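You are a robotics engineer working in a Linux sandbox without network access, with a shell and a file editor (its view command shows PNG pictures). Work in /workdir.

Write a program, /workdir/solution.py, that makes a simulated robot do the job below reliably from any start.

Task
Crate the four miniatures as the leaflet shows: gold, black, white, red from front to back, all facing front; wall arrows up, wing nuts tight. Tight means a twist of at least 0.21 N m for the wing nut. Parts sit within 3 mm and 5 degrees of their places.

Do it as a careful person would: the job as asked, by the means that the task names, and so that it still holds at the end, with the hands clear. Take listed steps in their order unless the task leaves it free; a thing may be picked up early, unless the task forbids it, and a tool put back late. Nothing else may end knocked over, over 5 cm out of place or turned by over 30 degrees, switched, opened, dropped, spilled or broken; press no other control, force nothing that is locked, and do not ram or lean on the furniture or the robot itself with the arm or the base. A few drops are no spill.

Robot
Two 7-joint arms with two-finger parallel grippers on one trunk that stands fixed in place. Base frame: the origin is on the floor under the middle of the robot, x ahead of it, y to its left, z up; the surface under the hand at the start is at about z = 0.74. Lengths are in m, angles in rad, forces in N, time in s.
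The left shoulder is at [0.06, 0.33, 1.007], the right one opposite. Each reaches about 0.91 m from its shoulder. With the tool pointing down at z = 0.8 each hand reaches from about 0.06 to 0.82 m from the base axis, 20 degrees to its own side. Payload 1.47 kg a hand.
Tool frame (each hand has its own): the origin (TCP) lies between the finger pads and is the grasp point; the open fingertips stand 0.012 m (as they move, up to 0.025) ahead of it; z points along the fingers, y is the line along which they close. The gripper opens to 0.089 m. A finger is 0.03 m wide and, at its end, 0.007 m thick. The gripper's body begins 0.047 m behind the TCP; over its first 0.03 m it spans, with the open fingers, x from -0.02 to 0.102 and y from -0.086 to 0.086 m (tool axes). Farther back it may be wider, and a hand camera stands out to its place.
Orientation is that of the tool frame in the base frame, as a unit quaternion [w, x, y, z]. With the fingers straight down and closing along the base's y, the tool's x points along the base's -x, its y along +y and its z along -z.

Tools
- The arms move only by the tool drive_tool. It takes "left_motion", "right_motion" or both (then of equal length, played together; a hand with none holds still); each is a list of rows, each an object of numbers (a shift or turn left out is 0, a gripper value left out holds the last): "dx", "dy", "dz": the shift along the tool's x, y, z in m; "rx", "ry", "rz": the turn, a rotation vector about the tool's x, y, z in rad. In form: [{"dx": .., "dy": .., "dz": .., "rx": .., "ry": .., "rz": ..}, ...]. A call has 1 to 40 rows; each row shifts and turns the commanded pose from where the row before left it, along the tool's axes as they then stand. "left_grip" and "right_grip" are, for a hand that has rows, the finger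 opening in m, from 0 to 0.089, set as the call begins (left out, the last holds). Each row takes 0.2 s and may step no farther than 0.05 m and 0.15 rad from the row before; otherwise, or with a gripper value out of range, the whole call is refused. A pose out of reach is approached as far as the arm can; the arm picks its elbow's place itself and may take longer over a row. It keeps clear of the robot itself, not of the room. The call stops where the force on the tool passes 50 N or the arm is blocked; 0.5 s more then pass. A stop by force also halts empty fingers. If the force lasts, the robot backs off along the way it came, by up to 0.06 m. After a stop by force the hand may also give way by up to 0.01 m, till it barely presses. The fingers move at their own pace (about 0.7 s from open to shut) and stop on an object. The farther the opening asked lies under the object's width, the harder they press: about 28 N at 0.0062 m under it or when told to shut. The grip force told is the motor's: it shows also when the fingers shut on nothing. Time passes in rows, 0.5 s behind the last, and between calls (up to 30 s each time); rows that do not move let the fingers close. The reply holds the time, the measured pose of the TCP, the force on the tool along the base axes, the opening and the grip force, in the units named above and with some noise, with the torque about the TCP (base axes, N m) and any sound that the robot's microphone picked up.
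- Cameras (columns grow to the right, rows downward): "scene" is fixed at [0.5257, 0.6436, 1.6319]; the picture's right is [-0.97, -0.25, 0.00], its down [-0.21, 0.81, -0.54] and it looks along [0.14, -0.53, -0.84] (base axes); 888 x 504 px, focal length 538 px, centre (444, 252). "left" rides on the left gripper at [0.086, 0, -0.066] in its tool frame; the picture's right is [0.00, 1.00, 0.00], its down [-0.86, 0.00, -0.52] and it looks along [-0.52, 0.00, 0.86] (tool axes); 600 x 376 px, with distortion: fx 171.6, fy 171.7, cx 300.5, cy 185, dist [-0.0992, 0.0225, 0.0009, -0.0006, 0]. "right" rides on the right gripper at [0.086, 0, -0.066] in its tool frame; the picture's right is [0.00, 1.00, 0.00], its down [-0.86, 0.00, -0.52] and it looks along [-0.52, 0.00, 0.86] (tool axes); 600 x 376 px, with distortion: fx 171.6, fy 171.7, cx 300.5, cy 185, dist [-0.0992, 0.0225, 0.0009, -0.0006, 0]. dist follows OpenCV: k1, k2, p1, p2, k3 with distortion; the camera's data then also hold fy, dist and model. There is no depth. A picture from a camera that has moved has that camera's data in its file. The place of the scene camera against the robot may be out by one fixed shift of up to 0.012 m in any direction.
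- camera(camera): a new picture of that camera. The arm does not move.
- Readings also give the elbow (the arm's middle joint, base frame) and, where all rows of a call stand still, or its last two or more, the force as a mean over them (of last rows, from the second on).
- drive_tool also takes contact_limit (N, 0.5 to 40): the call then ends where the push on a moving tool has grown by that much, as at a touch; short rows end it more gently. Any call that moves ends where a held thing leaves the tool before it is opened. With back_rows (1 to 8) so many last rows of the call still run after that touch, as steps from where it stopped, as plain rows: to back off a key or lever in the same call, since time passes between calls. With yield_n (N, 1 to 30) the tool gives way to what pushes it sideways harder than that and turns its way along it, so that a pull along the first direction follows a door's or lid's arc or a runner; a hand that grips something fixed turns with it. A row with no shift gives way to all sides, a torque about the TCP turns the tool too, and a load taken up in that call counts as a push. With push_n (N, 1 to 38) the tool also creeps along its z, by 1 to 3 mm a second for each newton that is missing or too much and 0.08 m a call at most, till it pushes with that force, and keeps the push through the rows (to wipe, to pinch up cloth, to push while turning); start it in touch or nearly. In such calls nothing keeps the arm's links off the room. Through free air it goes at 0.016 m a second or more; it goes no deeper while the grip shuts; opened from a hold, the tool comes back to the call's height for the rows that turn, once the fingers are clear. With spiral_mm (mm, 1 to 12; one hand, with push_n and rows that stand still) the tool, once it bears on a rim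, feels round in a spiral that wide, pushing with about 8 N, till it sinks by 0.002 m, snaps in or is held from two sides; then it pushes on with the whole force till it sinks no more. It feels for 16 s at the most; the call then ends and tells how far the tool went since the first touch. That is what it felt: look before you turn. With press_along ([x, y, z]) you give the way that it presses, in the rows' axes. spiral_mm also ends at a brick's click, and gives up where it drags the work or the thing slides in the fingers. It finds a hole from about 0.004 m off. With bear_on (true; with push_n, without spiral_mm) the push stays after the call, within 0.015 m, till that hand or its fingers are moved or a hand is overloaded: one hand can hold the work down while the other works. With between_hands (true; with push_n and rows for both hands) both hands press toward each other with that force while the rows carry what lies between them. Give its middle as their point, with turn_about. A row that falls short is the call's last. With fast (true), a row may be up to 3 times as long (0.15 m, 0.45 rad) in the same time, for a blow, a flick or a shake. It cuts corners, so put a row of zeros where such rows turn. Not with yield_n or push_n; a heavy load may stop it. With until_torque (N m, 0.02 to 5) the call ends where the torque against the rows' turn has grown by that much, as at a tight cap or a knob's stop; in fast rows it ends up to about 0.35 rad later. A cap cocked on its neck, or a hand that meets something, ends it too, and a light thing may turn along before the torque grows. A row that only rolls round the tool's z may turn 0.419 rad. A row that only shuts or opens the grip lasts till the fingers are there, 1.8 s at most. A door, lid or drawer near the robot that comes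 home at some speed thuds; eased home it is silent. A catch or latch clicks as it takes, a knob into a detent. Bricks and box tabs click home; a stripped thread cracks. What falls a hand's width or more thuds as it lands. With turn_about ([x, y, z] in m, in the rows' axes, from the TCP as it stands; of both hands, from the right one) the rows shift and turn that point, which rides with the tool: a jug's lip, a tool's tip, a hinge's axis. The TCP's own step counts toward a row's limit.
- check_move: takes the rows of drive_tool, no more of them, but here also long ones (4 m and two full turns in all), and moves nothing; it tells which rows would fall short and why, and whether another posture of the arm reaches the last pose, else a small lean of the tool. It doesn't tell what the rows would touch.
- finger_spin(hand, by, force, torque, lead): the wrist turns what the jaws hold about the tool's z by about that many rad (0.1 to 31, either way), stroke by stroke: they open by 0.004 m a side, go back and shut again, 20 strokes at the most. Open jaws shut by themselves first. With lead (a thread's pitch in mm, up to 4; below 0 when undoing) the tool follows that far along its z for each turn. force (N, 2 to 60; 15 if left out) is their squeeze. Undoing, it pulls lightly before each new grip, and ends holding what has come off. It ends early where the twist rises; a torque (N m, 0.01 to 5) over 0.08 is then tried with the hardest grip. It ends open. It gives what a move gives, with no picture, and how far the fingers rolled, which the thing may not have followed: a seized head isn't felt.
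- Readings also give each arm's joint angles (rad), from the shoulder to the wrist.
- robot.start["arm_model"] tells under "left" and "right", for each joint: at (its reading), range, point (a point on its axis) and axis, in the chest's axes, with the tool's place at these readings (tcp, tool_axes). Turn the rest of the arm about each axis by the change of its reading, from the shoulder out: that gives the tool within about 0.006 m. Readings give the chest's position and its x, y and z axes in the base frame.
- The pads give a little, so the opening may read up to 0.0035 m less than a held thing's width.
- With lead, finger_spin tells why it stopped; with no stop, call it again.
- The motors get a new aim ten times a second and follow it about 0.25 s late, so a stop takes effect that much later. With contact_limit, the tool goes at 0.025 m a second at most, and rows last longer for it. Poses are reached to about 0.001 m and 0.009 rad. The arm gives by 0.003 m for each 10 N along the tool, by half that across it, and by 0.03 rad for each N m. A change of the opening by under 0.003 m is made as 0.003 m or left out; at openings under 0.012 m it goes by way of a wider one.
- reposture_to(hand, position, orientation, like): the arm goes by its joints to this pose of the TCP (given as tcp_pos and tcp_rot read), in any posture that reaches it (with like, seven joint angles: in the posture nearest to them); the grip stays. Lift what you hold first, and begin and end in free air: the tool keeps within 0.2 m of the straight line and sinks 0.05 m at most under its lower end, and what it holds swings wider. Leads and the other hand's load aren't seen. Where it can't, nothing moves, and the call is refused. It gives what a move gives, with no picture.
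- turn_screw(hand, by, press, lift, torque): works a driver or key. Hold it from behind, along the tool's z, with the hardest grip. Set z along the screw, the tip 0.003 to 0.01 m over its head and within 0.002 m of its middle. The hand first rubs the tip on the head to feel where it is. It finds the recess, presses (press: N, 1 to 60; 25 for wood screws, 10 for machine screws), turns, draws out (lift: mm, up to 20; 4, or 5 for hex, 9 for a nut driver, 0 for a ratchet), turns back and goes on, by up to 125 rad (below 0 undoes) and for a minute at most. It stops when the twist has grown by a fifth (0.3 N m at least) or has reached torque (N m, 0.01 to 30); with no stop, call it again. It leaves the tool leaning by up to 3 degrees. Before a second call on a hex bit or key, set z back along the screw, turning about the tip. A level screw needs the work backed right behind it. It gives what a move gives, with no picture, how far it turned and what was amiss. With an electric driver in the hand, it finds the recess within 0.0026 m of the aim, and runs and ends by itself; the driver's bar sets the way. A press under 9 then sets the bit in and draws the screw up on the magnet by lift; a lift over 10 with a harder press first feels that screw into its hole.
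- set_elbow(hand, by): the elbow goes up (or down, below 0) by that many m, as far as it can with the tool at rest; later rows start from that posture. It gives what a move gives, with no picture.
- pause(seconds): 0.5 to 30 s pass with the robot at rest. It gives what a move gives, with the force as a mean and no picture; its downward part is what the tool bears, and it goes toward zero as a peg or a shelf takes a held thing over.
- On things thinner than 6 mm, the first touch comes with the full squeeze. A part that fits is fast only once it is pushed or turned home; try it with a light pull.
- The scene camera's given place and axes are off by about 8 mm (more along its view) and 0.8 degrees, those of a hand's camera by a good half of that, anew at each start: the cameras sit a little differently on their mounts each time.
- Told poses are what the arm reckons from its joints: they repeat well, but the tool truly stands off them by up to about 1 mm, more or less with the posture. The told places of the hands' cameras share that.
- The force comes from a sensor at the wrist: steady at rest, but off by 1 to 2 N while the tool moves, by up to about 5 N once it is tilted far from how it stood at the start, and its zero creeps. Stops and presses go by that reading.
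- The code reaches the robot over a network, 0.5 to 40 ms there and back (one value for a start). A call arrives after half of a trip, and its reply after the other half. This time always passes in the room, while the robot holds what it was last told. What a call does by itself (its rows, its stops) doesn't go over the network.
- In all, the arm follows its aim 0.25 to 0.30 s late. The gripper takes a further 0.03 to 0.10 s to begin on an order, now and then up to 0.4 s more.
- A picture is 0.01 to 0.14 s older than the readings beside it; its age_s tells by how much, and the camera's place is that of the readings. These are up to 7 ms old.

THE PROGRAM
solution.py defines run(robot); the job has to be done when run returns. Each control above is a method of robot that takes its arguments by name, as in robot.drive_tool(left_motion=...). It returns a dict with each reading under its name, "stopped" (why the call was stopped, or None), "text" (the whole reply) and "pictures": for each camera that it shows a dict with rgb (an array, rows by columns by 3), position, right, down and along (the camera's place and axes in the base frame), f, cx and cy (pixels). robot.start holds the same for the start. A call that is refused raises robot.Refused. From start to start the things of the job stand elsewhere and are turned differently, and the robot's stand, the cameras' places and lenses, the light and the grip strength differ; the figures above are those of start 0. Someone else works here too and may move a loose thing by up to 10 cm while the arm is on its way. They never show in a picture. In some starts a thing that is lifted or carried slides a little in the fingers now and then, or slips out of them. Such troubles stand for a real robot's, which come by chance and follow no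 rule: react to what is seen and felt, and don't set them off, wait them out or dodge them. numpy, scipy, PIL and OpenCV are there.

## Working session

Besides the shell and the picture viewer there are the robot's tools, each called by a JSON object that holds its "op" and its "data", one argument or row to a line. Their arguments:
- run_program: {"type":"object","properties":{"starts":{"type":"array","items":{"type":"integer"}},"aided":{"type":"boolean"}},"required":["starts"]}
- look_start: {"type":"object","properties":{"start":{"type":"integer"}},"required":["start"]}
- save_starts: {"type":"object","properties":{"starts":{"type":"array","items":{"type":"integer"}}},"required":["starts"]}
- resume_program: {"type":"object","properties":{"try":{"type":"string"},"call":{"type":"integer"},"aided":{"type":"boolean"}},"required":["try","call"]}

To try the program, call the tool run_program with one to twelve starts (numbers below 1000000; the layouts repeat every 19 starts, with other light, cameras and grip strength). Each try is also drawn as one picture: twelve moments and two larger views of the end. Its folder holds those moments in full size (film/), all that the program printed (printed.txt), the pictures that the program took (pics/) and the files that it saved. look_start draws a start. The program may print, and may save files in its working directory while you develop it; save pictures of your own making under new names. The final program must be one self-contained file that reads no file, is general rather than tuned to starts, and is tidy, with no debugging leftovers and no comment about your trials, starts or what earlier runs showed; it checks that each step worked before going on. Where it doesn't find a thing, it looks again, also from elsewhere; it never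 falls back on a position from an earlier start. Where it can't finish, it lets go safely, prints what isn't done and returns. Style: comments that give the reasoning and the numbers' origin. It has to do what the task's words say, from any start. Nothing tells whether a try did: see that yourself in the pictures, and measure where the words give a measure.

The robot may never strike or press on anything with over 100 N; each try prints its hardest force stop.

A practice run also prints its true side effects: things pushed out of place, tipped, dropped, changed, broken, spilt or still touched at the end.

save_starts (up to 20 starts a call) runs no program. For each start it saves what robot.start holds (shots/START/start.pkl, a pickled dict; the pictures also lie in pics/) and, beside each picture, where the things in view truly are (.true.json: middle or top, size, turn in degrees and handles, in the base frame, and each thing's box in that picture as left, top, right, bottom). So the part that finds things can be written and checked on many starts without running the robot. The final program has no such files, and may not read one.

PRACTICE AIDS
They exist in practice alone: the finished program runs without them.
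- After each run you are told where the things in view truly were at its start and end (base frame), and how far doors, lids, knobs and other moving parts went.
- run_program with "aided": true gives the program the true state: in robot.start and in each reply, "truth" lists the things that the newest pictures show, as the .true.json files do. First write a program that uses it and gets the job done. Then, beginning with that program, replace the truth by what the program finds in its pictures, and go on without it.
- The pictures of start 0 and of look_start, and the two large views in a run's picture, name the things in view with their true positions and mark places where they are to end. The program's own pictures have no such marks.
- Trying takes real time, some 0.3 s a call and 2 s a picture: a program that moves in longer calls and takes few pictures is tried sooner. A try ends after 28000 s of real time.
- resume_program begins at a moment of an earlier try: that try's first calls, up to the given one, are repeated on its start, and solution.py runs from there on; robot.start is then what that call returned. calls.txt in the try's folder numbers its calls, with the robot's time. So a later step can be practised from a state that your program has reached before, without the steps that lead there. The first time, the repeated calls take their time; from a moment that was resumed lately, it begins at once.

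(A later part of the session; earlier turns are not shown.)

```bash
cd /workdir && cat src/90_pack.py src/x20.py src/x_dev.py
```

```text
# ------------------------------------------------------------------ the job

class Packer(Fastener):
    def pending(self):
        return [step for step in LEAFLET if not any(t.step is step and t.seat is not None for t in self.things)]

    def variants(self, step):
        """The poses that count as a step's seat."""
        return [step.seat @ turn(z=yaw * DEG) for yaw in range(0, 360, {"miniature": 360, "nut": 90}.get(step.kind, 180))]

    def open_above(self, part, goal, things):
        """Whether a part can come straight down to a pose past these things."""
        skin = apply(goal, part.shape.skin)
        column = np.vstack([skin + (0, 0, z) for z in np.arange(0, 0.15, 0.006)])
        return all(t.distance(column) > 1.5 * MM for t in things if t is not part)

    def plan(self, part, pose, step):
        """The move that takes a part from a pose to a step's seat, or None."""
        goals = [shift(z=LET_GO[step.kind] * MM) @ self.crate.pose @ seat for seat in self.variants(step)]
        if pose[2, 2] > 0.7 and self.open_above(part, goals[0], [t for t in self.things if t.stray]):
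            return self.room.best_move(part, pose, goals)
        return None

    def misplaced(self, part, seat):
        """How far a part's middle is from that of a seat (crate's frame), and the angle between them."""
        middle = shift(*part.shape.bounds.mean(0))
        return gap(self.crate.pose @ seat @ middle, part.pose @ middle)

    def surroundings(self, pull, margin):
        """The zone within so many mm of the crate, as it stands and as it is drawn nearer."""
        reach = 88 + margin
        return Thing("zone", self.crate.pose, Shape([box((-reach - pull / MM, reach), (-reach, reach), (-20, 60), drawn=False)]))

    def set_aside(self, parts, zones, useful=lambda part, spot: True):
        """Stands one of the parts upright on a free spot that is useful for it.  If none can be stood up
        from where it lies, one is first laid down elsewhere.  False if neither can be done."""
        for upright, part in [(True, p) for p in parts] + [(False, p) for p in parts if p.pose[2, 2] < 0.7 or p.kind == "nut"]:
            roll = 90 * round(np.arctan2(*part.pose[2, 1:3]) / (np.pi / 2))
            rest, yaws = resting(part.kind, roll)[0], (0, 180)
            if part.kind == "nut" and abs(roll) < 180:
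                # Quite upright, it would have the fingers in the mat; from a tilt of 20 degrees it rights itself.
                yaws = np.array((90, 45, 135, 0, 180, -90)) * (1 if upright else -1)
                rest = shift(z=3.8 * MM) @ turn(x=20 * DEG) if upright and roll else rest
            elif upright and roll:
                rest = shift(z=MM) @ resting(part.kind, roll - np.sign(roll) * TIPPED[part.kind])[0]
            spots = (spot for spot in itertools.islice(self.free_spots(part, 0.04 if part.kind == "nut" else 0.02, zones), 40) if useful(part, spot))
            goals = [spot @ turn(z=yaw * DEG) @ rest for spot in itertools.islice(spots, 8) for yaw in yaws]
            move = self.room.best_move(part, part.pose, goals, None if upright else holds(part.kind))
            if move:
                note('ASIDE', part.kind, upright, roll, move.arm.hand, 'cost %.1f' % move.hold.cost, 'from', part.middle * 1000, 'to', move.goal[:3, 3] * 1000)
                self.pick(part, move)
                self.set_down(move.arm, move.goal, move.target)
                return True
        note('NO ASIDE', parts[0].kind, [p.middle * 1000 for p in parts])
        return False

    def rack(self, plate):
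        """Stands a plate in a free rack: right way up if the arm can turn it that far, or else on its side or its
        head, from where the next move turns it on.  False if it can't be brought nearer to upright."""
        in_rack = abs(plate.pose[2, 1]) < 0.1 and plate.extent[0][2] < self.board.pose[2, 3] + 4 * MM
        wrong = round(np.arccos(plate.pose[2, 2].clip(-1, 1)) / (np.pi / 2)) if in_rack else 3
        for quarters in ((0,), (1, 3), (2,))[:max(wrong, 1)]:
            goals = [rack @ turn(z=yaw) @ standing(plate.kind, count)
                     for rack in rack_places(plate.kind, self.board) for yaw in (0, np.pi) for count in quarters]
            goals = [goal for goal in goals if self.open_above(plate, goal, self.others(self.board))]
            goals.sort(key=lambda goal: gap(goal, plate.pose)[1])
            move = goals and self.room.best_move(plate, plate.pose, goals, plate_holds(plate.kind))
            if move:
                note('RACK', plate.kind, plate.colour, quarters, move.arm.hand, 'cost %.1f' % move.hold.cost, 'stages', len(move.hold.stages), 'tool z', move.source.poses[0][:3, 2], 'to', move.goal[:3, 3] * 1000)
                self.pick(plate, move)
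                self.set_down(move.arm, move.goal, move.target)
                return True
        note('NO RACK', plate.kind, plate.colour)
        return False

    def rescue(self, part):
        """Takes a part to where it stands by itself.  False if no arm can get at it."""
        if part.kind in RACK_DEPTH:
            return self.rack(part)
        return self.set_aside([part], [self.surroundings(0, 52)])

    def clear_round(self, part):
        """Takes away a neighbour of a part that no hand can get at: a loose one, or a packed one of the same kind.
        Each is moved only once for its sake.  False if there is none to move."""
        skin = apply(part.pose, part.shape.skin)
        zones = [self.surroundings(0, 52), Thing("zone", shift(*part.middle), Shape([box(*[(-130, 130)] * 3, drawn=False)]))]
        for other in sorted(self.others(part), key=lambda other: other.distance(skin)):
            loose = other.kind in LOOSE_PARTS and other.seat is None
            if (loose or other.seat is not None and other.kind == part.kind != "nut") and part not in other.made_way:
                if other.distance(skin) < (0.1 if loose else 0.04):
                    other.made_way.append(part)
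                    if self.rack(other) if other.kind in RACK_DEPTH else self.set_aside([other], zones):
                        return True
        return False

    def pull_needed(self):
        """How much nearer the crate has to come for an upright hand to reach all studs."""
        def reached(pull):
            # 60 mm over the stud and 15 mm farther out leave room for the approach.
            studs = apply(shift(0.015 - pull) @ self.crate.pose, [(STUD * x * MM, STUD * y * MM, 0.24) for x, y in CORNERS])
            return all(any(arm.linkage.may_reach(pointing_down(stud, 0)) for arm in self.arms) for stud in studs)

        return next(filter(reached, np.arange(0, 0.12, 0.01)), 0.12)

    def stays_in_reach(self, part, pose):
        """Whether a blue comb or a batten can be taken from this pose to its seats when its turn comes:
        with the miniatures in the crate, or with the crate drawn near and walled in."""
        if part.kind == "nut":
            return True
        now, walled = self.crate.pose, part.kind == "batten"
        filling = box((-89, 89), (-89, 89), (0, POST_TOP - 3)) if walled else box((-55, 55), (-66, 66), (0, FLOOR + COMB_BACK + FRAME_HEIGHT))
        self.arrange([self.crate], [shift(-self.pull_needed() * walled) @ now])
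        self.things.append(Thing("fixture", self.crate.pose, Shape([filling])))
        reached = all(self.plan(part, pose, step) for step in LEAFLET if step.kind == part.kind)
        self.things.pop()
        self.arrange([self.crate], [now])
        return reached

    def make_room(self):
        """Clears away what is in the crate's path, and what its contents would put out of the gripper's reach."""
        pull = self.pull_needed()
        note('PULL', pull)
        for part in self.parts("blue comb") + self.parts("batten") + self.parts("nut"):
            self.recover()
            # The gripper's body is 52 mm wide to each side, and a nut may have to be taken from any side.
            zone = self.surroundings(pull, 60 if part.kind == "nut" else 10)
            in_path = part.kind != "blue comb" and zone.distance(apply(part.pose, part.shape.skin)) < 0
            if in_path or not self.stays_in_reach(part, part.pose):
                if part.vague:
                    self.look_closer(part)
                self.set_aside([part], [zone], self.stays_in_reach)

    def draw_near(self):
        if self.pull_needed():
            self.drag(self.parts("wall", True)[0], shift(-self.pull_needed()) @ self.crate.pose)

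    def push_home(self, home):
        """Slides the shut crate back to where it stood, by the lid's handle."""
        self.follow_crate(self.look_at(self.nearer_arm(self.crate.middle), self.crate.middle, 0.26, 0))
        for _ in range(2):
            distance, angle = gap(self.crate.pose, home)
            note('HOME', as_six(inverse(home) @ self.crate.pose) * 1000)
            if distance > 2.5 * MM or angle > 1.5 * DEG:
                self.drag(self.parts("lid", True)[0], home)
        note('HOME', as_six(inverse(home) @ self.crate.pose) * 1000)

    def sits_well(self, part, seat):
        """The task allows 3 mm and 5 degrees; a measurement is good to about 0.7 mm and 1 degree."""
        distance, angle = self.misplaced(part, seat)
        note('   PLACED', part.kind, 'off %.1f mm %.1f deg' % (distance * 1000, angle / DEG), part.middle * 1000)
        return distance < 2.5 * MM and angle < 4 * DEG

    def install(self, part, move, step):
        """Puts a part in a step's seat."""
        note('MOVE', step.kind, step.colour, move.arm.hand, 'cost %.1f' % move.hold.cost, 'lean %d' % np.degrees(np.arccos(-move.hold.pose[2, 2])), 'open %.3f %.3f' % (move.source.opening, move.target.opening), len(move.source.poses), len(move.target.poses), 'from', part.middle * 1000)
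        raised, entry = shift(z=LET_GO[part.kind] * MM), (ENTRY[part.kind] - LET_GO[part.kind]) * MM
        seat, part.step = inverse(raised @ self.crate.pose) @ move.goal, step
        self.pick(part, move)
        if not self.insert(move.arm, move.target, lambda: raised @ self.crate.pose @ self.allowance(part.kind, seat),
                           entry, min(3 * MM, 0.6 * entry)):
            raise Trouble(f"the {part.kind} doesn't go in")
        if part.kind == "nut":
            self.start_thread(move.arm, part, seat)
        elif not (self.leave(part, move) and self.sits_well(part, seat)):
            # One pair of pictures can mislead; three more from other sides decide.
            seen = self.measure(part, [view for yaw in (60, 0, -60) for view in self.look_at(move.arm, part.middle, 0.22, yaw)])
            if not (seen and self.sits_well(part, seat)):
                part.seat = None
                raise missing(part)

    def advance(self, steps):
        """Makes one move toward doing these steps, which are of one kind and may be done in any order."""
        strays = [t for t in self.things if t.stray]
        for part, step in itertools.product(strays, steps):
            # One that slipped just over its seat may have dropped home.
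            if (part.kind, part.colour) == step[:2] and part.kind != "nut" and any(self.sits_well(part, seat) for seat in self.variants(step)):
                part.seat, part.step, part.stray = inverse(self.crate.pose) @ part.pose, step, False
                return
        if any(map(self.rescue, strays)) or any(map(self.clear_round, strays)):
            return
        for step in steps:
            parts = [part for part in self.parts(step.kind) if part.colour == step.colour and not part.stray]
            for part in parts:
                if part.vague:
                    self.look_closer(part)
                move = self.plan(part, part.pose, step)
                if move:
                    return self.install(part, move, step)
            if parts and step.kind in LOOSE_PARTS and self.set_aside(
                    parts, [self.surroundings(0, 52)], lambda part, spot: self.plan(part, spot, step)):
                return
        if not any(map(self.clear_round, self.parts(steps[0].kind))):
            raise Trouble(f"no {steps[0].kind} can be brought to its place")

    def recover(self):
        """Puts down what is still held, and finds what has gone astray."""
        for arm in self.arms:
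            if arm.held:
                self.set_down(arm, *arm.held.refuge)
        for part in self.things:
            if part.lost:
                self.seek(part)

    def persist(self, action, *arguments):
        """Tries something up to six times."""
        for left in range(5, -1, -1):
            try:
                self.recover()
                return action(*arguments)
            except Trouble as trouble:
                note('TROUBLE', trouble, self.left.reply['stopped'], [a.opening for a in self.arms])
                if not left:
                    raise

    def reach_step(self, number):
        """Works on until so many of the leaflet's steps are done.  A fallen plate takes up to six moves."""
        for _ in range(16):
            steps = self.pending()
            if len(LEAFLET) - len(steps) >= number:
                return
            self.persist(self.advance, [step for step in steps if step.kind == steps[0].kind])
        raise Trouble(f"the {steps[0].kind} keeps going astray")

    def pack(self):
        views = self.survey()
        self.refine(views, self.touch_mat())
        note('SAVE', 'survey')
        self.fill(self.crate.pose)

    def fill(self, home):
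        for number, step in enumerate(LEAFLET):
            if number in (2, 8):        # before the first miniature, and before the first wall
                self.persist(self.make_room)
            if number == 9:
                self.persist(self.draw_near)
            self.reach_step(number + 1)
            for nut in self.parts("nut", True):
                if not nut.tight:
                    self.persist(self.screw_down, nut)
            note('SAVE', 'step%d' % number)
        self.persist(self.push_home, home)

    def empty_hands(self):
        """Puts down what is still held: where it came from, or else straight under the hand."""
        for arm in self.arms:
            try:
                if arm.held:
                    self.set_down(arm, *arm.held.refuge)
            finally:
                if arm.held:
                    arm.move(shift(z=self.board.pose[2, 3] - arm.aim[2, 3]) @ arm.aim, step=4 * MM, contact_limit=4)
                    self.release(arm, arm.opening + 0.014)

    def undone(self):
        counts = collections.Counter(step.kind for step in self.pending())
        counts["nut to be tightened"] = sum(not nut.tight for nut in self.parts("nut", True))
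        return ", ".join(f"{count} x {kind}" for kind, count in counts.items() if count) or "sliding the crate back"


def run(robot):
    packer = Packer(robot)
    note('CELL', packer)
    # Whatever goes wrong, the hands are emptied and taken clear.
    try:
        packer.pack()
        print("The crate is packed and shut.")
    except Exception as trouble:
        note(traceback.format_exc())
        print(f"Stopped: {trouble}.  Not done: {packer.undone()}.")
    for action in [packer.empty_hands] + [functools.partial(packer.go, arm, arm.park) for arm in packer.arms]:
        try:
            action()
        except Exception as trouble:
            print(f"While withdrawing: {trouble}.")
    note('SAVE', 'end')
import glob
def load_survey(c,robot):
    for p in sorted(glob.glob('/workdir/runs/02[238]_start*/survey.pkl'))[::-1]:
        v=pickle.load(open(p.replace('survey.pkl','views/000.pkl'),'rb'))
        if np.abs(v['rgb'].astype(float)-robot.start['pictures']['left']['rgb']).mean()<3 and np.allclose(v['focal'][0],robot.start['pictures']['left']['f']):
            restore(c,p); note('FROM',p); return
    raise RuntimeError('no survey')
def run(robot):
    c=Packer(robot); note('CELL',c); load_survey(c,robot)
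    def job(nut):
        if nut.vague: c.look_closer(nut)
        if nut.pose[2,2]>.7: return True
        return not c.set_aside([nut],[c.surroundings(0,52)])
    for nut in c.parts('nut'):
        try:
            for k in range(4):
                if c.persist(job,nut): break
            note('RESULT',k,nut.middle*1000,nut.pose[2,2])
        except Exception: note(traceback.format_exc())
    note('SAVE','end')

# ---- dev only
import pickle,time,os,traceback
np.set_printoptions(precision=2,suppress=True,linewidth=200)
_T0=time.process_time(); _CELL=[None]; VIEWS=[]
def note(*a):
    if a[0]=='CELL': _CELL[0]=a[1]; return
    if a[0]=='SAVE': save(_CELL[0],a[1])
    c=_CELL[0]; t=max(x.reply['time'] for x in c.arms) if c else 0
    with open('log.txt','a') as f: print('%6.1f cpu%5.1f'%(t,time.process_time()-_T0),*a,file=f)
_view=Arm.view
def _v(self,picture):
    v=_view(self,picture); v.n=len(VIEWS); c=_CELL[0]
    e=dict(tag='',h=self.hand,rgb=v.rgb.astype(np.uint8),tool=v.tool,focal=v.focal,centre=v.centre,lens=v.lens,opening=self.opening,time=self.reply['time'])
    VIEWS.append(e); os.makedirs('views',exist_ok=True); pickle.dump(e,open('views/%03d.pkl'%v.n,'wb')); return v
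Arm.view=_v
def state(c): return dict(things=[dict(kind=t.kind,pose=t.pose,hand=t.hand,colour=t.colour,seat=t.seat,vague=t.vague,stray=t.stray,lost=t.lost,tight=t.tight,step=None if t.step is None else [k for k,x in enumerate(LEAFLET) if x is t.step][0]) for t in c.things],mounts={a.hand:(a.mount.pose,a.mount.colour) for a in c.arms},edges=c.edges,offsets={a.hand:a.offset for a in c.arms},n=len(VIEWS))
def save(c,name): pickle.dump(state(c),open(name+'.pkl','wb'))
def restore(c,path):
    s=pickle.load(open(path,'rb')); c.things[:]=[]
    for d in s['things']:
        t=Thing(d['kind'],d['pose']); t.hand,t.colour,t.seat=d['hand'],d['colour'],d['seat']; t.vague=d.get('vague',t.vague); t.stray,t.lost,t.tight=[d.get(k,False) for k in('stray','lost','tight')]; t.step=None if t.seat is None else min((x for x in LEAFLET if x.kind==t.kind),key=lambda x:np.linalg.norm((x.seat-t.seat)[:3,3])); c.things.append(t)
    c.board,c.crate=[[t for t in c.things if t.kind==k][0] for k in('board','crate')]
    c.edges=s['edges']; c.room.furnish(c.board,*c.edges)
    for a in c.arms:
        a.mount.pose,a.mount.colour=s['mounts'][a.hand]; a.offset=s['offsets'][a.hand]; a.aim=a.pose
        a.held=next((t for t in c.things if t.hand==a.hand),None)
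```

```bash
cd /workdir && cat src/60_plan.py
```

```text
# ------------------------------------------------------------------ planning

# The tool in the part's frame; the shut jaws may stand closer than the width by the give.  A part that has
# to be scooped up is first raised in stages: each is the tool's pose and opening, in the frame in which it lay.
Hold = collections.namedtuple("Hold", "pose width give cost stages", defaults=[()])
# From a grasp up into free air; back is the direction in which the fingers come off the part.
Way = collections.namedtuple("Way", "poses angles opening cost back")
Move = collections.namedtuple("Move", "arm hold source lift goal target")

# Where the fingers take each kind of part, in mm: its width, the heights of the fingertips over
# its underside, and the places along it; best first.  Tips stay 1.5 mm or more over what it rests on.
GRIPS = {
    "black comb": (26, (9, 13), (0, 32, -32)),
    "blue comb": (26, (16.5,), (0, 32, -32)),
    "miniature": (13, (72, 78), (0, 25, -25)),
    "wall": (5, (95,), (0, 25, -25)),
    "lid": (20, (8,), (0, 20, -20)),
    "batten": (18, (2.5,), (0, 30, -30, 62, -62)),
    "nut": (2.5, (NUT_BODY + 2, NUT_BODY + 3.5), (0,)),
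}
# Set on its edge and tipped by this many degrees, a long part falls onto its next side: that is about 10 more
# than brings its middle over the edge, and leaves the lower finger clear of the mat.
TIPPED = {"black comb": 55, "blue comb": 56, "batten": 45, "nut": 35}
PINCH = 20.0        # holds that cost this much leave it open how the part sits in the fingers
FINGER = 15.0       # half a finger's width, mm


def hold_at(rest, tips, yaw, lean, width, give, cost):
    """The hold on a part that lies in this pose, with the middle of the fingertips' edge at this point (mm)."""
    tool = pointing_down(np.array(tips) * MM, yaw, lean * DEG) @ shift(z=-tip_reach(width * MM))
    return Hold(inverse(rest) @ tool, width * MM, give * MM, cost)


@functools.lru_cache(maxsize=None)
def holds(kind):
    """The ways to hold a part, best first.  A lean along the part brings far and near places into reach."""
    width, heights, places = GRIPS[kind]
    found, give = [], 14 if "comb" in kind else 2       # foam gives by about 9 mm
    for yaw, lean, height, along in itertools.product((0, np.pi), range(-40, 70, 10), heights, places):
        # With a lean, one corner of the tip is the lowest; it keeps that height.
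        if kind != "nut" or lean == 0:
            found.append(hold_at(np.eye(4), (along, 0, height + FINGER * abs(np.sin(lean * DEG))), yaw, lean, width, give,
                                 (lean / 20) ** 2 + abs(along) / 12 + heights.index(height) - lean / 400))
    if kind == "nut":
        # Lying, it can be stood up if taken by its wing tips, with the pads' sides 5 mm short of its base.
        rest = resting(kind, 90)[0]
        found += [hold_at(rest, (0, -11, 1.5), yaw * DEG, 0, 32, give, 6) for yaw in (90, -90)]
        # On its wing tips, it is taken by the body, to be tipped over.
        found += [hold_at(resting(kind, 180)[0], (0, 0, 11.5), yaw, lean, 13.6, give, 6 + abs(lean) / 20)
                  for yaw in (0, np.pi) for lean in (0, 25, -25)]
        # Where the board's edge or a neighbour forbids that, any pinch will do to lay it elsewhere.
        # Leaning, the hand comes within 25 mm of the crate's side.
        for pose, yaw, (aside, lean) in itertools.product((rest, np.eye(4)), np.arange(12) * np.pi / 6,
                                                          ((0, 0), (6, 0), (-6, 0), (11, 0), (-11, 0), (-8, -25), (-4, -18))):
            tips = (aside * np.cos(yaw), aside * np.sin(yaw), 1.5 - FINGER * np.sin(lean * DEG))
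            found.append(hold_at(pose, tips, yaw, lean, 32, 30, PINCH + abs(aside) / 6 - lean / 10 + abs(np.cos(yaw)) + abs(np.sin(2 * yaw))))
    elif kind in TIPPED:
        # On its side or upside down, a long part is taken by its top, 7 to 9 mm deep.
        for roll, yaw, lean, along in itertools.product(RESTS[kind][1:], (0, np.pi), (0, 20, -20, 40), (0, 32, -32)):
            rest, (_, width, height) = resting(kind, roll)
            tips = 0.63 * height / MM + FINGER * abs(np.sin(lean * DEG)) / 2
            found.append(hold_at(rest, (along, 0, tips), yaw, lean, width / MM, give, 6 + (lean / 20) ** 2 + abs(along) / 12))
    return sorted(found, key=lambda hold: hold.cost)


def standing(kind, quarters):
    """A plate's pose as it stands on one of its edges, turned by so many quarter turns in its own plane."""
    middle, size = bulk(kind)
    return shift(z=size[2 * (1 - quarters % 2)] / 2) @ turn(y=quarters * np.pi / 2) @ shift(*-middle)


def scoop_stages(kind, quarters, hold, side, slant, reach):
    """One finger slants down past the edge of a lying plate, by this reach, and raises that edge about the opposite
    one until the plate lies along its pad.  Only then does it slide deeper, and the other finger close in by steps."""
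    rest, (_, size) = standing(kind, quarters), bulk(kind)
    edge, pivot = shift(0, side * hold.width / 2, size[2 * (1 - quarters % 2)]), shift(0, side * hold.width / 2, 0)
    tool, stages = rest @ hold.pose, []
    # In the final hold the tips' deeper corner lies this much farther over the edge.
    deeper = edge[2, 3] - apply(tool, (0, 0, tip_reach(hold.width)))[2] + FINGER * MM * abs(tool[2, 0]) - reach
    wide = (hold.width + reach * np.sin(slant)) / np.cos(slant) + 10 * MM
    # For each stage: the share of the slant that the plate is raised by, the finger's distance from it, and the opening.
    steps = [(0, 1.5 * MM, wide)] + [(share, -MM, wide) for share in (0, 0.25, 0.5, 0.75, 1)]
    steps += [(1.0, 0, opening) for opening in np.arange(wide, hold.width + 8 * MM, -0.01)] + [(1.0, 0, hold.width)]
    for share, apart, opening in steps:
        opened = shift(0, side * (apart - (opening - hold.width) / 2), deeper * (apart != 0)) @ tool @ shift(
            z=tip_reach(hold.width) - tip_reach(opening))
        stages.append((inverse(rest) @ pivot @ turn(x=side * slant * share) @ inverse(pivot)
                       @ edge @ turn(x=side * slant * (1 - share)) @ inverse(edge) @ opened, opening))
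    return stages


@functools.lru_cache(maxsize=None)
def plate_holds(kind):
    """Holds all round a miniature or a wall that has fallen, best first."""
    width, size, found = GRIPS[kind][0], bulk(kind)[1] / MM, []
    for quarters, yaw, lean, share in itertools.product(range(4), (0, np.pi), (0, 20, -20, 40, -40, 60, -60), (0, 0.5, -0.5, 1, -1)):
        length, height = size[[2, 0] if quarters % 2 else [0, 2]]
        for depth in (18, 11):
            tips = (share * (length / 2 - FINGER), 0, height - depth + FINGER * abs(np.sin(lean * DEG)) * (depth > 15))
            hold = hold_at(standing(kind, quarters), tips, yaw, lean, width, 2, (lean / 30) ** 2 + abs(share) + (18 - depth) / 5)
            found.append(hold)
            for side, slant, reach in itertools.product(SIDES, (32, 40, 48), (17, 13, 9, 6.5)) if depth > 15 and abs(lean) < 30 else ():
                found.append(hold._replace(cost=hold.cost + slant / 30 + abs(lean) / 10 + 50 / reach,
                                           stages=scoop_stages(kind, quarters, hold, side, slant * DEG, reach * MM)))
    return sorted(found, key=lambda hold: hold.cost)


class Room:
    """What is known to stand where, and ways for the arms through it."""

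    ROOMY = 0.025       # kept on swings, whose exact path the robot chooses
    CLOSE = 0.0008      # kept by the fingers on straight moves

    def __init__(self, arms):
        self.arms, self.things, self.fixtures = arms, [], []
        self.failures = []      # tool poses at which a grasp has failed
        arms[0].other, arms[1].other = arms[::-1]

    def furnish(self, board, front, right):
        """The bench, the wall on its right, the shelves (from 1.45 m) and the leaflet.  That stands anywhere
        behind the board and leans back by more than 30 degrees, so a wedge along the board is kept free."""
        back, top = MAT[0] + BOARD_RIM + 5, (1.45 - board.pose[2, 3]) / MM
        solids = (box((front / MM, 900), (-900, 900), (-60, -BOARD_THICK), drawn=False),
                  box((-1200, 900), (right / MM - 100, right / MM), (-300, 900), drawn=False),
                  box((-900, 900), (-900, 900), (top, top + 100), drawn=False),
                  slab(((back, -BOARD_THICK), (back + 190, 300), (900, 300), (900, -BOARD_THICK)), (-300, 700), drawn=False))
        self.fixtures = [Thing("fixture", board.pose, Shape([solid])) for solid in solids]

    def near(self, low, high, skip):
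        """The standing things whose bounds reach into a box."""
        return [t for t in self.things + self.fixtures if t.hand is None and t not in skip
                and (t.extent[0] < high).all() and (t.extent[1] > low).all()]

    def clearance(self, movers, skip=(), far=ROOMY):
        """How near the (shape, pose) pairs come to anything, up to far."""
        for shape, pose in movers:
            skin = apply(pose, shape.skin)
            for thing in self.near(skin.min(0) - far, skin.max(0) + far, skip):
                far = min(far, thing.shape.clearance(apply(inverse(thing.pose), skin), far).min(),
                          shape.clearance(apply(inverse(pose) @ thing.pose, thing.shape.skin), far).min())
                if far <= 0:
                    return far
        return far

    def link_clearance(self, arm, angles, theirs):
        """How near an arm's links come to the room and to the balls round the other arm."""
        balls, least = arm.linkage.bulges(angles), self.ROOMY
        for thing in self.near(balls[:, :3].min(0) - 0.1, balls[:, :3].max(0) + 0.1, ()):
            least = min(least, (thing.shape.clearance(apply(inverse(thing.pose), balls[:, :3])) - balls[:, 3]).min())
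        mine = arm.hull(angles)
        return min(least, (np.linalg.norm(mine[:, None, :3] - theirs[:, :3], axis=2) - mine[:, 3:] - theirs[:, 3]).min())

    def posture(self, arm, tool, near=None):
        """Joint angles for a tool pose with the links clear and the other arm parked, or None.
        Folded back farther than 1.2 rad at the shoulder, the robot refuses to swing."""
        angles = arm.linkage.solve(tool, near)
        clear = angles is not None and angles[1] > -1.2 and self.link_clearance(arm, angles, arm.other.parked_hull) > 0.012
        return angles if clear else None

    def way(self, arm, part, tool, carried, openings, slide_in):
        """The way by which a hand comes to this pose, with the first of the openings that fits, or None.
        carried is the part's pose on the tool on the way back, if it is to come along.  The hand comes
        straight down, or slides in along itself for the last 40 mm."""
        angles = self.posture(arm, tool)
        if angles is None:
            return None
        back = -tool[:3, 2] if slide_in else np.array([0, 0, 1.0])
        for cost, opening in enumerate(openings):
            gripper = gripper_shape(opening)
            if all(self.clearance([(gripper, shift(*z * back) @ tool)], [part], 0.003) > self.CLOSE for z in (0, 0.015)):
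                break
        else:
            return None
        # Better an arm on its own side, with the wrist's roll far from its stops, and a pose that hasn't failed.
        cost = 0.4 * cost + 15 * max(-tool[1, 3] * arm.side - 0.12, 0) + 0.3 * max(abs(angles[6]) - 2.4, 0)
        cost += 3 * sum(np.abs((tool - failed)[:3] * (1, 1, 1, 20)).max() < 0.25 for failed in self.failures)
        if part.kind == "nut" and tool[2, 3] > 0.85:        # on its stud, it will be turned clockwise
            cost += max(-arm.linkage.wrist_up * angles[6], 0)
        poses, free, inward = [tool], None, unit((arm.linkage.shoulder - tool[:3, 3]) * (1, 1, 0))
        while len(poses) < 20:
            # Straight up while that is in reach; then, once the part is free, up and toward the shoulder.
            up = 0.02 * (back if len(poses) < 3 else np.array([0, 0, 1.0]))
            for aside, step in enumerate([up, 0.02 * inward + (0, 0, 0.01)][:1 + (up[2] == 0.02)]):
                tool = shift(*step) @ poses[-1]
                movers = [(gripper, tool)] + ([] if carried is None else [(part.shape, tool @ carried)])
                higher = self.posture(arm, tool, angles)
                if higher is not None and self.clearance(movers[:1 + aside], [part], 0.005) > (0.004 if aside else self.CLOSE):
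                    cost += 0.15 * aside
                    break
            else:
                return free
            poses, angles = poses + [tool], higher
            if tool[2, 3] - poses[0][2, 3] > 0.075 and self.clearance(movers, [part]) >= self.ROOMY:
                free = Way(poses, angles, opening, cost, back)
                low = np.vstack([apply(at, shape.corners) for shape, at in movers]).min(0)
                if not self.near(np.r_[tool[:2, 3] - 0.13, low[2] - self.ROOMY], tool[:3, 3] + 0.13, [part] + self.fixtures):
                    break
        return free

    def way_to(self, arm, part, pose, hold):
        """The way by which an arm lifts a part from this pose (or brings it there), or None."""
        # Under 12 mm the fingers would go by way of a wider opening.
        openings = np.maximum(hold.width + np.array([0.014, 0.009, 0.005]), 0.013)
        tool = pose @ hold.pose
        return self.way(arm, part, tool, inverse(hold.pose), openings, abs(tool[2, 1]) > 0.3 and pose is part.pose)

    def ways_from(self, arm, part, pose, hold):
        """The way down to a part and the way up with it, or None.  They differ if it is scooped up."""
        if not hold.stages:
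            way = self.way_to(arm, part, pose, hold)
            return way and (way, way)
        (first, opening), (last, _) = hold.stages[0], hold.stages[-1]
        source = self.way(arm, part, pose @ first, None, [opening], True)
        for tool, opening in hold.stages[1:] if source else ():
            if self.posture(arm, pose @ tool) is None or self.clearance([(gripper_shape(opening), pose @ tool)], [part], 0.003) < self.CLOSE:
                return None
        raised = pose @ last @ inverse(hold.pose)
        if source and self.clearance([(part.shape, shift(z=0.02) @ raised)], [part], 0.003) > 0:
            lift = self.way(arm, part, pose @ last, inverse(hold.pose), [hold.width], False)
            return lift and (source, lift)
        return None

    def best_move(self, part, pose, goals, choices=None):
        """The cheapest way for one arm to take a part from this pose to one of the goals, or None."""
        best, least = None, np.inf
        for hold in choices or [hold for hold in holds(part.kind) if hold.cost < PINCH]:
            if hold.cost >= least:
                break
            for arm in self.arms:
                reached = [goal for goal in goals if arm.linkage.may_reach(goal @ hold.pose)]
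                tool = pose @ (hold.stages[0][0] if hold.stages else hold.pose)
                ways = reached and arm.linkage.may_reach(tool) and self.ways_from(arm, part, pose, hold)
                for goal in reached if ways else ():
                    target = self.way_to(arm, part, goal, hold)
                    if target:
                        move = Move(arm, hold, *ways, goal, target)
                        cost = hold.cost + move.source.cost + target.cost + 0.1 * np.abs(move.lift.angles - target.angles).max()
                        if cost < least and self.joins(part, move):
                            best, least = move, cost
                        if len(goals) > 4:
                            break
            least -= 0.05 if best else 0        # a fair move ends the search soon
        return best

    def joins(self, part, move):
        """Whether there are routes to the one way, and with the part from there to the other."""
        arm, empty = move.arm, [(gripper_shape(move.source.opening), np.eye(4))]
        loaded = empty + [(part.shape, inverse(move.hold.pose))]
        return (self.route(arm, arm.park, move.source.angles, empty, arm.other.parked_hull)
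                and self.route(arm, move.lift.angles, move.target.angles, loaded, arm.other.parked_hull, [part]))

    def route(self, arm, start, goal, carried, theirs, skip=(), share=1.0):
        """Postures that lead from start to goal with room all round, or None.  carried lists the
        (shape, pose) pairs on the tool; share is how much of the usual room will do.
        Raising the shoulder gives the detours."""
        def room(angles):
            tool = arm.linkage.forward(angles)[0]
            return min(self.clearance([(shape, tool @ pose) for shape, pose in carried], skip),
                       self.link_clearance(arm, angles, theirs) + 0.008)

        def free(a, b):
            count = int(np.abs((b - a) * (12, 12, 8, 10, 6, 6, 4)).max()) + 1
            return all(room(a + (b - a) * (k + 1) / count) > needed for k in range(count))

        needed, raised = share * min(0.018, 0.8 * room(start), 0.8 * room(goal)), -np.eye(7)[1]
        options = [[]] + [vias for up in (0.15, -0.1, 0.3, 0.5) for vias in (
            [(start + goal) / 2 + up * raised], [start + up * raised], [goal + up * raised],
            [start + up * raised, goal + up * raised])] + [[arm.park], [start + 0.3 * raised, arm.park, goal + 0.3 * raised]]
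        for vias in options:
            if all(via[1] > -1.25 for via in vias) and all(map(free, [start] + vias, vias + [goal])):
                return vias + [goal]
        return None

    def camera_posture(self, arm, point, distance, yaw):
        """A posture from which the camera looks down at a point, about as asked; or None."""
        for farther, aside, lean in itertools.product((1, 1.15, 1.35), (0, 25, -25, 55, -55), (20, 5, 35, -10, 50)):
            tool = pointing_down((0, 0, 0), yaw + aside * DEG, lean * DEG)
            camera = tool @ TOLD_MOUNT
            tool[:3, 3] = point - camera[:3, 3] - farther * distance * camera[:3, 2]
            angles = self.posture(arm, tool)
            # Close by its own shoulder the arm can't swing on.
            if angles is not None and abs(angles[0]) < 1.5 and self.clearance([(gripper_shape(arm.opening), tool)]) >= self.ROOMY:
                return angles
        return None

    def watch_postures(self, arm, point, theirs):
        """Postures, nearest first, from which the camera sees a point from the front corner on the arm's own
        side.  The hand stands upright enough to fit in there; the point lies toward the wide picture's side."""
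        for distance, bearing, mirror in itertools.product((0.17, 0.2, 0.24, 0.28, 0.33), (50, 65, 35, 80), SIDES):
            yaw = np.pi - arm.side * bearing * DEG
            away = turn(z=yaw)[:3, 0]
            tool = turn(*30 * DEG * np.cross((0, 0, 1), away)) @ pointing_down((0, 0, 0), yaw + mirror * np.pi / 2, 20 * DEG)
            tool[:3, 3] = point + distance * (away + (0, 0, 0.55)) - (tool @ TOLD_MOUNT)[:3, 3]
            angles = self.posture(arm, tool)
            if (angles is not None and self.link_clearance(arm, angles, theirs) > 0.02
                    and self.clearance([(gripper_shape(arm.opening), tool)]) >= self.ROOMY):
                yield angles
```

```bash
cd /workdir && cat src/70_job.py
```

```text
# ------------------------------------------------------------------ the cell: moving about and looking

class Lost(Exception):
    """A part is gone for good, so the job can't be finished."""


def missing(part):
    """The trouble of a part that isn't where it was thought to be.  Unless it is packed, it has to be sought."""
    part.lost = part.seat is None
    return Trouble(f"the {part.kind} is not where it should be")


LOOSE_PARTS = {"lid": 1, "blue comb": 2, "black comb": 2, "batten": 2, "nut": 4}
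# How far fits may move a camera's mount, and the board or the crate; both stand level.
MOUNT_SLACK = (0.005, 0.005, 0.005, 0.01, 0.01, 0.01)
LEVEL = (0.004, 0.004, 0.003, 0.002, 0.002, 0.02)
# How far they may move the crate between two looks, and the camera of an arm that looks on,
# which truly stands up to 1 mm off its readings.
NUDGED = (0.003, 0.003, 0.001, 0.002, 0.002, 0.02)
ASKEW = (0.001, 0.001, 0.001, 0.004, 0.004, 0.004)
NUT_SCORE = 0.2         # nuts score 0.25 to 0.7, marks on the bench under 0.2


def note(*a): pass


class Cell:
    """The arms, and what they have found on the bench."""

    def __init__(self, robot):
        self.robot = robot
        self.arms = self.left, self.right = [Arm(robot, hand) for hand in ("left", "right")]
        self.room = Room(self.arms)
        self.things = self.room.things
        self.board = self.crate = self.edges = None

    def parts(self, kind, placed=False):
        return [t for t in self.things if t.kind == kind and (t.seat is not None) == placed]

    def arrange(self, things=(), poses=()):
        """Gives things these poses; what is packed goes along with the crate."""
        for thing, pose in zip(things, poses):
            thing.pose = pose
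        for part in self.things:
            if part.seat is not None:
                part.pose = self.crate.pose @ part.seat

    def swing(self, arm, angles):
        """Takes an arm to a posture past the other one as it stands.  False if it didn't get there."""
        carried = [(gripper_shape(arm.opening), np.eye(4))] + ([(arm.held.shape, arm.held.pose)] if arm.held else [])
        theirs = arm.other.hull(arm.other.angles)
        # A route that was planned from a few mm away may have become a little narrower.
        route = next(filter(None, (self.room.route(arm, arm.angles, angles, carried, theirs, share=s) for s in (1, 0.7))), None)
        if not route:
            return False
        arrived = all(map(arm.swing, route))
        arm.parked = arrived and angles is arm.park
        return arrived

    def go(self, arm, angles):
        """Takes an arm to a posture, with the other one parked."""
        arm.retreat()
        if angles is not arm.park and not arm.other.parked:
            self.go(arm.other, arm.other.park)
        for _ in range(3):
            if self.swing(arm, angles):
                return
            note('go failed', arm.hand, arm.angles, angles, arm.reply['stopped'])
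            arm.parked = False
            arm.move(shift(z=0.04) @ arm.pose, contact_limit=10)
        raise Trouble(f"the {arm.hand} arm found no way")

    def look_at(self, arm, point, distance, yaw):
        """A list with one picture of a point, or with none if the arm can't look there."""
        angles = self.room.camera_posture(arm, np.array(point), distance, yaw * DEG)
        if angles is None:
            return []
        self.go(arm, angles)
        return [arm.look()]

    def scan(self, arm, spots, distance):
        """Pictures of (x, y, yaw) spots on the board."""
        return [view for x, y, yaw in spots
                for view in self.look_at(arm, apply(self.board.pose, (x, y, 0)), distance, yaw)]

    def place_board(self, views):
        pose = find_board(views, 0.74 + BOARD_THICK * MM)
        if pose is not None:
            self.board = Thing("board", pose)
            for arm in self.arms:
                arm.mount.colour = mat_colour([v for v in views if v.hand == arm.hand], self.board)
            self.edges = bench_edges(views, self.board)
            self.room.furnish(self.board, *self.edges)
        return pose is not None

    def others(self, part):
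        return [t for t in self.things if t is not part and t.hand is None]

    def chart(self, views, cell, around=None, but=None):
        """A chart of the bench, or of 0.25 m of it round a point; what is known on it, and where something can lie."""
        xs, ys = (self.edges[0] - 0.05, 0.27), (self.edges[1], 0.47)
        if around is not None:
            xs, ys = (np.clip(np.add(at, (-0.25, 0.25)), *limits)
                      for at, limits in zip(apply(inverse(self.board.pose), around), (xs, ys)))
        known = [t for t in self.others(but) if t is not self.board]
        chart = Chart(self.board.pose, xs, ys, cell, views, known)
        return chart, known, (chart.xs[:, None] > self.edges[0] + 0.005) & (chart.xs[:, None] < 0.2) & (chart.ys > self.edges[1] + 0.02)

    def find(self, kind, views, count, around=None, but=None):
        """Up to that many parts of a kind that lie on the board or the bench and are not known yet."""
        chart, known, allowed = self.chart(views, 2 * MM if kind == "nut" else 3 * MM, around, but)
        if kind == "nut":
            return [nut for score, nut in search_nuts(chart, self.board, known, allowed, count)[:count] if score > NUT_SCORE]
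        return search(kind, chart, self.board, known + [self.board], allowed, count)

    def survey(self):
        """Finds the board, calibrates the cameras on it and on the crate, and finds all parts.
        Returns the pictures."""
        views = [arm.view(self.robot.start["pictures"][arm.hand]) for arm in self.arms]
        if not self.place_board(views):
            for arm in self.arms:
                arm.swing(arm.park)
                views.append(arm.look())
            if not self.place_board(views):
                raise Trouble("the board is not in sight")
        # Until the parts are known, all over the board counts as taken up to the studs' height.
        self.things.append(Thing("fixture", self.board.pose, Shape([box((-200, 200), (-500, 430), (0, 140), drawn=False)])))
        views += self.scan(self.right, [(0, -0.25, 0)], 0.42) + self.scan(self.left, [(0, 0.25, 0)], 0.42)
        self.place_board(views)
        racked = [Thing(kind, pose) for kind in ("miniature", "wall") for pose in rack_places(kind, self.board)]
        self.things[:] = [self.board] + racked
        self.crate = self.spot_crate(views)
        self.things.append(self.crate)
        views += self.scan(self.left, [(0.05, 0.27, 0), (-0.05, 0.27, 0), (-0.15, 0.27, 0)], 0.32)
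        middle = apply(self.crate.pose, (0, 0, 0.06))
        for arm, yaws in ((self.left, (70, 0, -100)), (self.right, (100, 0, -70))):
            views += [view for yaw in yaws for view in self.look_at(arm, middle - (0.04, 0, 0), 0.26, yaw)]
        self.calibrate(views[2:])
        views += self.scan(self.right, [(-0.09, -0.16, 0), (0.08, -0.2, 20), (0.06, -0.4, 20), (-0.09, -0.4, 0)], 0.28)
        self.sort_racks(racked, views[2:])
        self.find_loose(views[2:], LOOSE_PARTS)
        return views[2:]

    def spot_crate(self, views):
        """The crate's floor is a wooden square like the lid, but lies nearer the board's middle."""
        chart, _, allowed = self.chart(views, 4 * MM)
        wood, shown = chart.draw(lambda view: [likeness(view, "wood", "bench")], FLOOR * MM)
        (score, place), = chart.rectangles(wood, 1 - wood, shown, (0.176, 0.176), np.arange(-20, 21, 4) * DEG,
                                           (np.abs(chart.xs[:, None]) < 0.1) & (np.abs(chart.ys) < 0.12), 1)
        note('crate', score, as_six(inverse(self.board.pose) @ place) * 1000)
        if score < 0.15:
            raise Trouble("the crate is not in sight")
        return Thing("crate", place)

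    def calibrate(self, views):
        """The mounts are up to 20 mm off.  Crate and board bring them close; only then are the fingers,
        which lie so near that they shift by many pixels, found where the model has them."""
        free = {self.crate: LEVEL, self.board: LEVEL, **{arm.mount: MOUNT_SLACK for arm in self.arms}}
        known, before, tries = [self.crate, self.board], [thing.pose for thing in free], []
        # Colour places the crate only within 20 mm.  A true fit finds over 0.65 of its edges, a false one under 0.5.
        for x, y in ((0, 0), (15, 0), (-15, 0), (0, 15), (0, -15), (30, 0), (-30, 0)):
            self.arrange(free, [before[0] @ shift(x * MM, y * MM)] + before[1:])
            for targets, reaches in ((known, (14, 9, 5, 3)), (known + [v.gripper for v in views], (8, 5, 3, 2))):
                support = fit(views, targets, free, self.things, reaches)
            note('calibrated', x, y, np.round([s[0] for s in support[:4]], 2))
            tries.append((min(support[0][0], support[1][0]), [thing.pose for thing in free]))
            if tries[-1][0] > 0.62:
                break
        support, poses = max(tries, key=lambda t: t[0])
        if support < 0.5:
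            raise Trouble("the cameras could not be calibrated")
        self.arrange(free, poses)
        self.edges = bench_edges(views, self.board)
        self.room.furnish(self.board, *self.edges)

    def sort_racks(self, racked, views):
        """Measures what stands in the racks, and tells the miniatures' colours and which way each part faces."""
        places = [pose for kind in ("miniature", "wall") for pose in rack_places(kind, self.board)]
        for part, part.pose in zip(racked, places):
            support = fit(nearest_views(views, part.middle, 4), [part], {part: slack_at_rest(part)}, self.things)[0][0]
            note(part.kind, round(support, 2))
        if not name_frames(self.parts("miniature"), views, self.things):
            raise Trouble("the miniatures are not in sight")
        for part in racked:
            views = self.inspect(part, views, 0.05)
            part.stray = not rests_plainly(part, self.board)

    def inspect(self, plate, views, enough):
        """Tells which way round a plate is.  While the pictures show too little, it looks at each face
        in turn.  Returns all pictures."""
        for side in (1, -1, None):
            if orient(plate, views, self.others(plate)) > enough or side is None:
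                return views
            normal = plate.pose[:3, 1] * (1, 1, 0) * np.sign(plate.pose[0, 1])
            views = views + self.look_at(self.nearer_arm(plate.middle), plate.middle + 0.13 * side * normal - (0.03, 0, 0), 0.2, 0)

    def find_loose(self, views, counts):
        """Finds the parts that lie about; for any that are missing, it looks again from elsewhere."""
        for spots in ([], [(-0.14, -0.05, 40), (-0.14, -0.3, -40), (0.1, -0.3, 50), (0, -0.48, -30)], [(-0.14, 0.15, 0), (0, 0.3, 40)]):
            for x, y, yaw in spots:
                views = views + self.scan(self.right if y < 0 else self.left, [(x, y, yaw)], 0.25)
            missing = {kind: count - sum(t.kind == kind for t in self.things) for kind, count in counts.items()}
            for kind, count in missing.items():
                found = self.find(kind, views, count) if count else []
                self.things += found
                missing[kind] -= len(found)
            note('missing', missing)
            if not any(missing.values()):
                return

    def refine(self, views, rise):
        """Fits all parts and both mounts together, on a board that has been felt to lie this much higher."""
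        for thing in self.things:
            thing.pose = shift(z=rise) @ thing.pose
        for arm in self.arms:
            arm.mount.pose = shift(z=-rise) @ arm.mount.pose
        self.board.pose = flat(*self.board.pose[:3, 3], yaw_of(self.board.pose))
        bed(self.crate, self.board)
        parts = [t for t in self.things if t.kind in GRIPS and t.kind != "nut"]
        free = {t: slack_at_rest(t, overhangs(t, self.board)) for t in parts}
        free.update({t: np.multiply(LEVEL, (1, 1, 0, 0, 0, 1)) for t in (self.crate, self.board)})
        free.update({arm.mount: MOUNT_SLACK for arm in self.arms})
        fit(views, parts + [self.crate, self.board], free, self.things, (4, 3, 2, 2))
        for thing in parts:
            bed(thing, self.board)
        self.room.furnish(self.board, *self.edges)
        note('refined', [as_six(inverse(TOLD_MOUNT) @ a.mount.pose) * 1000 for a in self.arms])

    def free_spots(self, part, room, zones=()):
        """Upright poses on the mat, this far clear of all else and outside the zones; first those that both arms reach easily."""
        racks = Thing("racks", self.board.pose, Shape([box((-140, 140), (140, 400), (0, 20), drawn=False)]))
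        others = [t for t in self.things if t not in (part, self.board) and t.hand is None] + [racks]
        spots = [self.board.pose @ flat(x * MM, y * MM, 0, yaw * DEG)
                 for x in range(-140, 141, 20) for y in range(-400, 141, 10) for yaw in (0, 90)[:1 + (part.kind != "nut")]]
        # A nut needs room for a slanting hand; long parts are laid close by the crate, to leave that room.
        beside = 0.22 if part.kind == "nut" else 0.1
        spots.sort(key=lambda spot: np.hypot((spot[0, 3] - 0.44) / 2, spot[1, 3] - self.crate.pose[1, 3] + beside))
        given = []
        for spot in spots:
            skin = apply(spot, part.shape.skin)
            if ((np.abs(apply(inverse(self.board.pose), skin)[:, :2]) / MM < MAT).all()
                    and all(np.abs(spot - earlier).max() > 0.025 for earlier in given)
                    and all(t.distance(skin) > room for t in others) and all(zone.distance(skin) > 0 for zone in zones)):
                given.append(spot)
                yield spot

    def nearer_arm(self, point):
        return self.left if point[1] > 0.05 else self.right

    def ground(self, point):
        """What a nut at this point lies on: the board, or in its stead the top of the packed lid.
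        Returns that, and the things that stand out over it."""
        for lid in self.parts("lid", True):
            top = lid.pose @ shift(z=LID_THICK * MM)
            if point[2] > top[2, 3]:
                over = [(t, [s for s in t.shape.solids if apply(t.pose, s.corners)[:, 2].max() > top[2, 3] + 3 * MM])
                        for t in self.things if t.seat is not None or t is self.crate]
                return Thing("board", top), [Thing(t.kind, t.pose, Shape(solids)) for t, solids in over if solids]
        return self.board, self.others(self.board)

    def look_closer(self, nut):
        """From 0.15 m a pixel is 1 mm, which a nut needs."""
        arm, (ground, things) = self.nearer_arm(nut.middle), self.ground(nut.middle)
        views = [view for yaw in (0, 70, -70) for view in self.look_at(arm, nut.middle, 0.15, yaw)]
        score, found = settle_nut(shift(*nut.middle), views, ground, [t for t in things if t is not nut]) if views else (1, nut)
        note('   closer %.2f' % score, nut.middle * 1000, '->', found.middle * 1000, 'x', found.pose[:3, 0], 'z', found.pose[:3, 2], [v.n for v in views])
        if score < NUT_SCORE:
            raise missing(nut)
        nut.pose, nut.vague = found.pose, False
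        bed(nut, ground)

    def shell(self):
        """The crate, and the parts on top that hide most of it from above once it is shut."""
        return [self.crate] + self.parts("lid", True) + self.parts("batten", True)

    def follow_crate(self, views, but=None):
        """Measures the crate anew.  A true fit finds 0.65 to 0.85 of its edges, a false one under 0.6."""
        bed(self.crate, self.board)
        free = {self.crate: NUDGED, **{v.mount: ASKEW for v in views if v.watched}}
        before = [thing.pose for thing in free]
        best, poses = 0.5, before
        for yaw, reaches in [(0, (5, 3, 2))] + [(yaw, (14, 9, 5, 3, 2)) for yaw in (0, 3, -3, 6, -6)]:
            self.arrange(free, [before[0] @ turn(z=yaw * DEG)] + before[1:])
            supports, counts = np.transpose(fit(views, [t for t in self.shell() if t is not but], free, self.things, reaches))
            if counts.sum() > 100 and np.average(supports, weights=counts) > best + 0.01:
                best, poses = np.average(supports, weights=counts), [thing.pose for thing in free]
            if best > 0.65 or counts.sum() <= 100:
                break
        self.arrange(free, poses)
        note('   crate', '%.2f %d' % (best, counts.sum()), yaw, as_six(inverse(before[0]) @ self.crate.pose) * 1000, 'views', [v.n for v in views])

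    def spot_nut(self, nut, views, place):
        """The pose of a nut near a place, or None: on the board or the bench, on the lid, or slipped over a stud."""
        chart, known, allowed = self.chart(views, 2 * MM, place, nut)
        found = search_nuts(chart, self.board, known, allowed, 1)
        lid, things = self.ground(self.crate.middle + (0, 0, 0.1))
        if lid is not self.board:
            chart = Chart(lid.pose, (-0.09, 0.09), (-0.09, 0.09), 2 * MM, views, things)
            found += search_nuts(chart, lid, things, (np.abs(chart.grid[..., :2]) < 0.083).all(-1), 1)
            for (x, y), yaw in itertools.product(CORNERS, range(0, 180, 20)):
                guess = Thing("nut", self.crate.pose @ seat_at(STUD * x, STUD * y, NUT_SEAT + LET_GO["nut"], yaw))
                if np.linalg.norm((guess.middle - place)[:2]) < 0.01:
                    (support, count), = fit(views, [guess], {guess: (0.0005, 0.0005, 0.002, 0.02, 0.02, 0.2)}, known, (3, 2, 2))
                    found.append((support * (support > 0.55 and count > 100), guess))
        score, found = max(found, key=lambda f: f[0], default=(0, None))
        note('   nut %.2f' % score)
        return found.pose if score > NUT_SCORE else None

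    def spot(self, part, views, place, fell):
        """The pose of a larger part near a place, or None.  Most drop straight down, or back into a rack."""
        guesses = [fell, part.pose] + [seat for seat in (self.crate.pose @ s.seat for s in LEAFLET if s.kind == part.kind)
                                       if np.linalg.norm((seat - fell)[:2, 3]) < 0.015]
        if part.kind in LOOSE_PARTS:
            guesses += [found.pose for found in self.find(part.kind, views, 1, place, part)]
        else:
            guesses += [rack @ shift(x) for rack in rack_places(part.kind, self.board) for x in (-0.012, 0, 0.012)
                        if np.linalg.norm((rack - fell)[:2, 3]) < 0.05]
        return locate(part.kind, views, self.others(part), place, guesses)

    def seek(self, part):
        """Finds a part that has fallen or been moved: round its last place, or else anywhere on the bench."""
        fell = part.pose
        part.pose = shift(z=self.board.pose[2, 3] - part.extent[0][2]) @ fell
        places = apply(self.board.pose, [(x, y, 0) for x, y in ((-0.08, -0.35), (0.05, -0.15), (-0.15, 0), (0.05, 0.15), (0, 0.35))])
        for place in [part.middle] + sorted(places, key=lambda place: np.linalg.norm(place - part.middle)):
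            # Five pictures from all sides; over the crate they are taken from higher up.
            over_crate = np.abs(place - self.crate.middle)[:2].max() < 0.14
            point = np.r_[place[:2], self.board.pose[2, 3] + (0.12 if over_crate else 0.0 if part.kind == "nut" else 0.05)]
            views = [view for x, y, yaw in ((-0.03, 0, 0), (0.05, 0.12, -20), (-0.14, 0.1, -20), (-0.14, -0.1, 20), (0.05, -0.12, 20))
                     for view in self.look_at(self.nearer_arm(place), point + (x, y, 0), 0.25, yaw)]
            if len(views) > 1:
                self.follow_crate(views)
                pose = self.spot_nut(part, views, place) if part.kind == "nut" else self.spot(part, views, place, fell)
                note('SOUGHT', part.kind, place * 1000, None if pose is None else (pose[:3, 3] * 1000, pose[2, :3]), [v.n for v in views])
                if pose is not None:
                    break
        else:
            raise Lost(f"a {part.kind} can't be found")
        part.pose, part.lost, part.vague = pose, False, part.kind == "nut"
        if part.kind not in LOOSE_PARTS:
            part.pose = min(likenesses(part.kind, pose), key=lambda like: gap(fell, like)[1])
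            # Lying, it shows only one face; standing, it has to show its sun or its arrows.
            self.inspect(part, views, 0.1 if abs(pose[2, 1]) < 0.5 else -1)
        if part.kind == "nut":
            part.stray = part.extent[0][2] > self.ground(part.middle)[0].pose[2, 3] + 0.01
            part.vague = not part.stray
        else:
            part.stray = not rests_plainly(part, self.board)
            if not part.stray and part.kind in LOOSE_PARTS:
                bed(part, self.board)
        note('   stray', part.stray)
```

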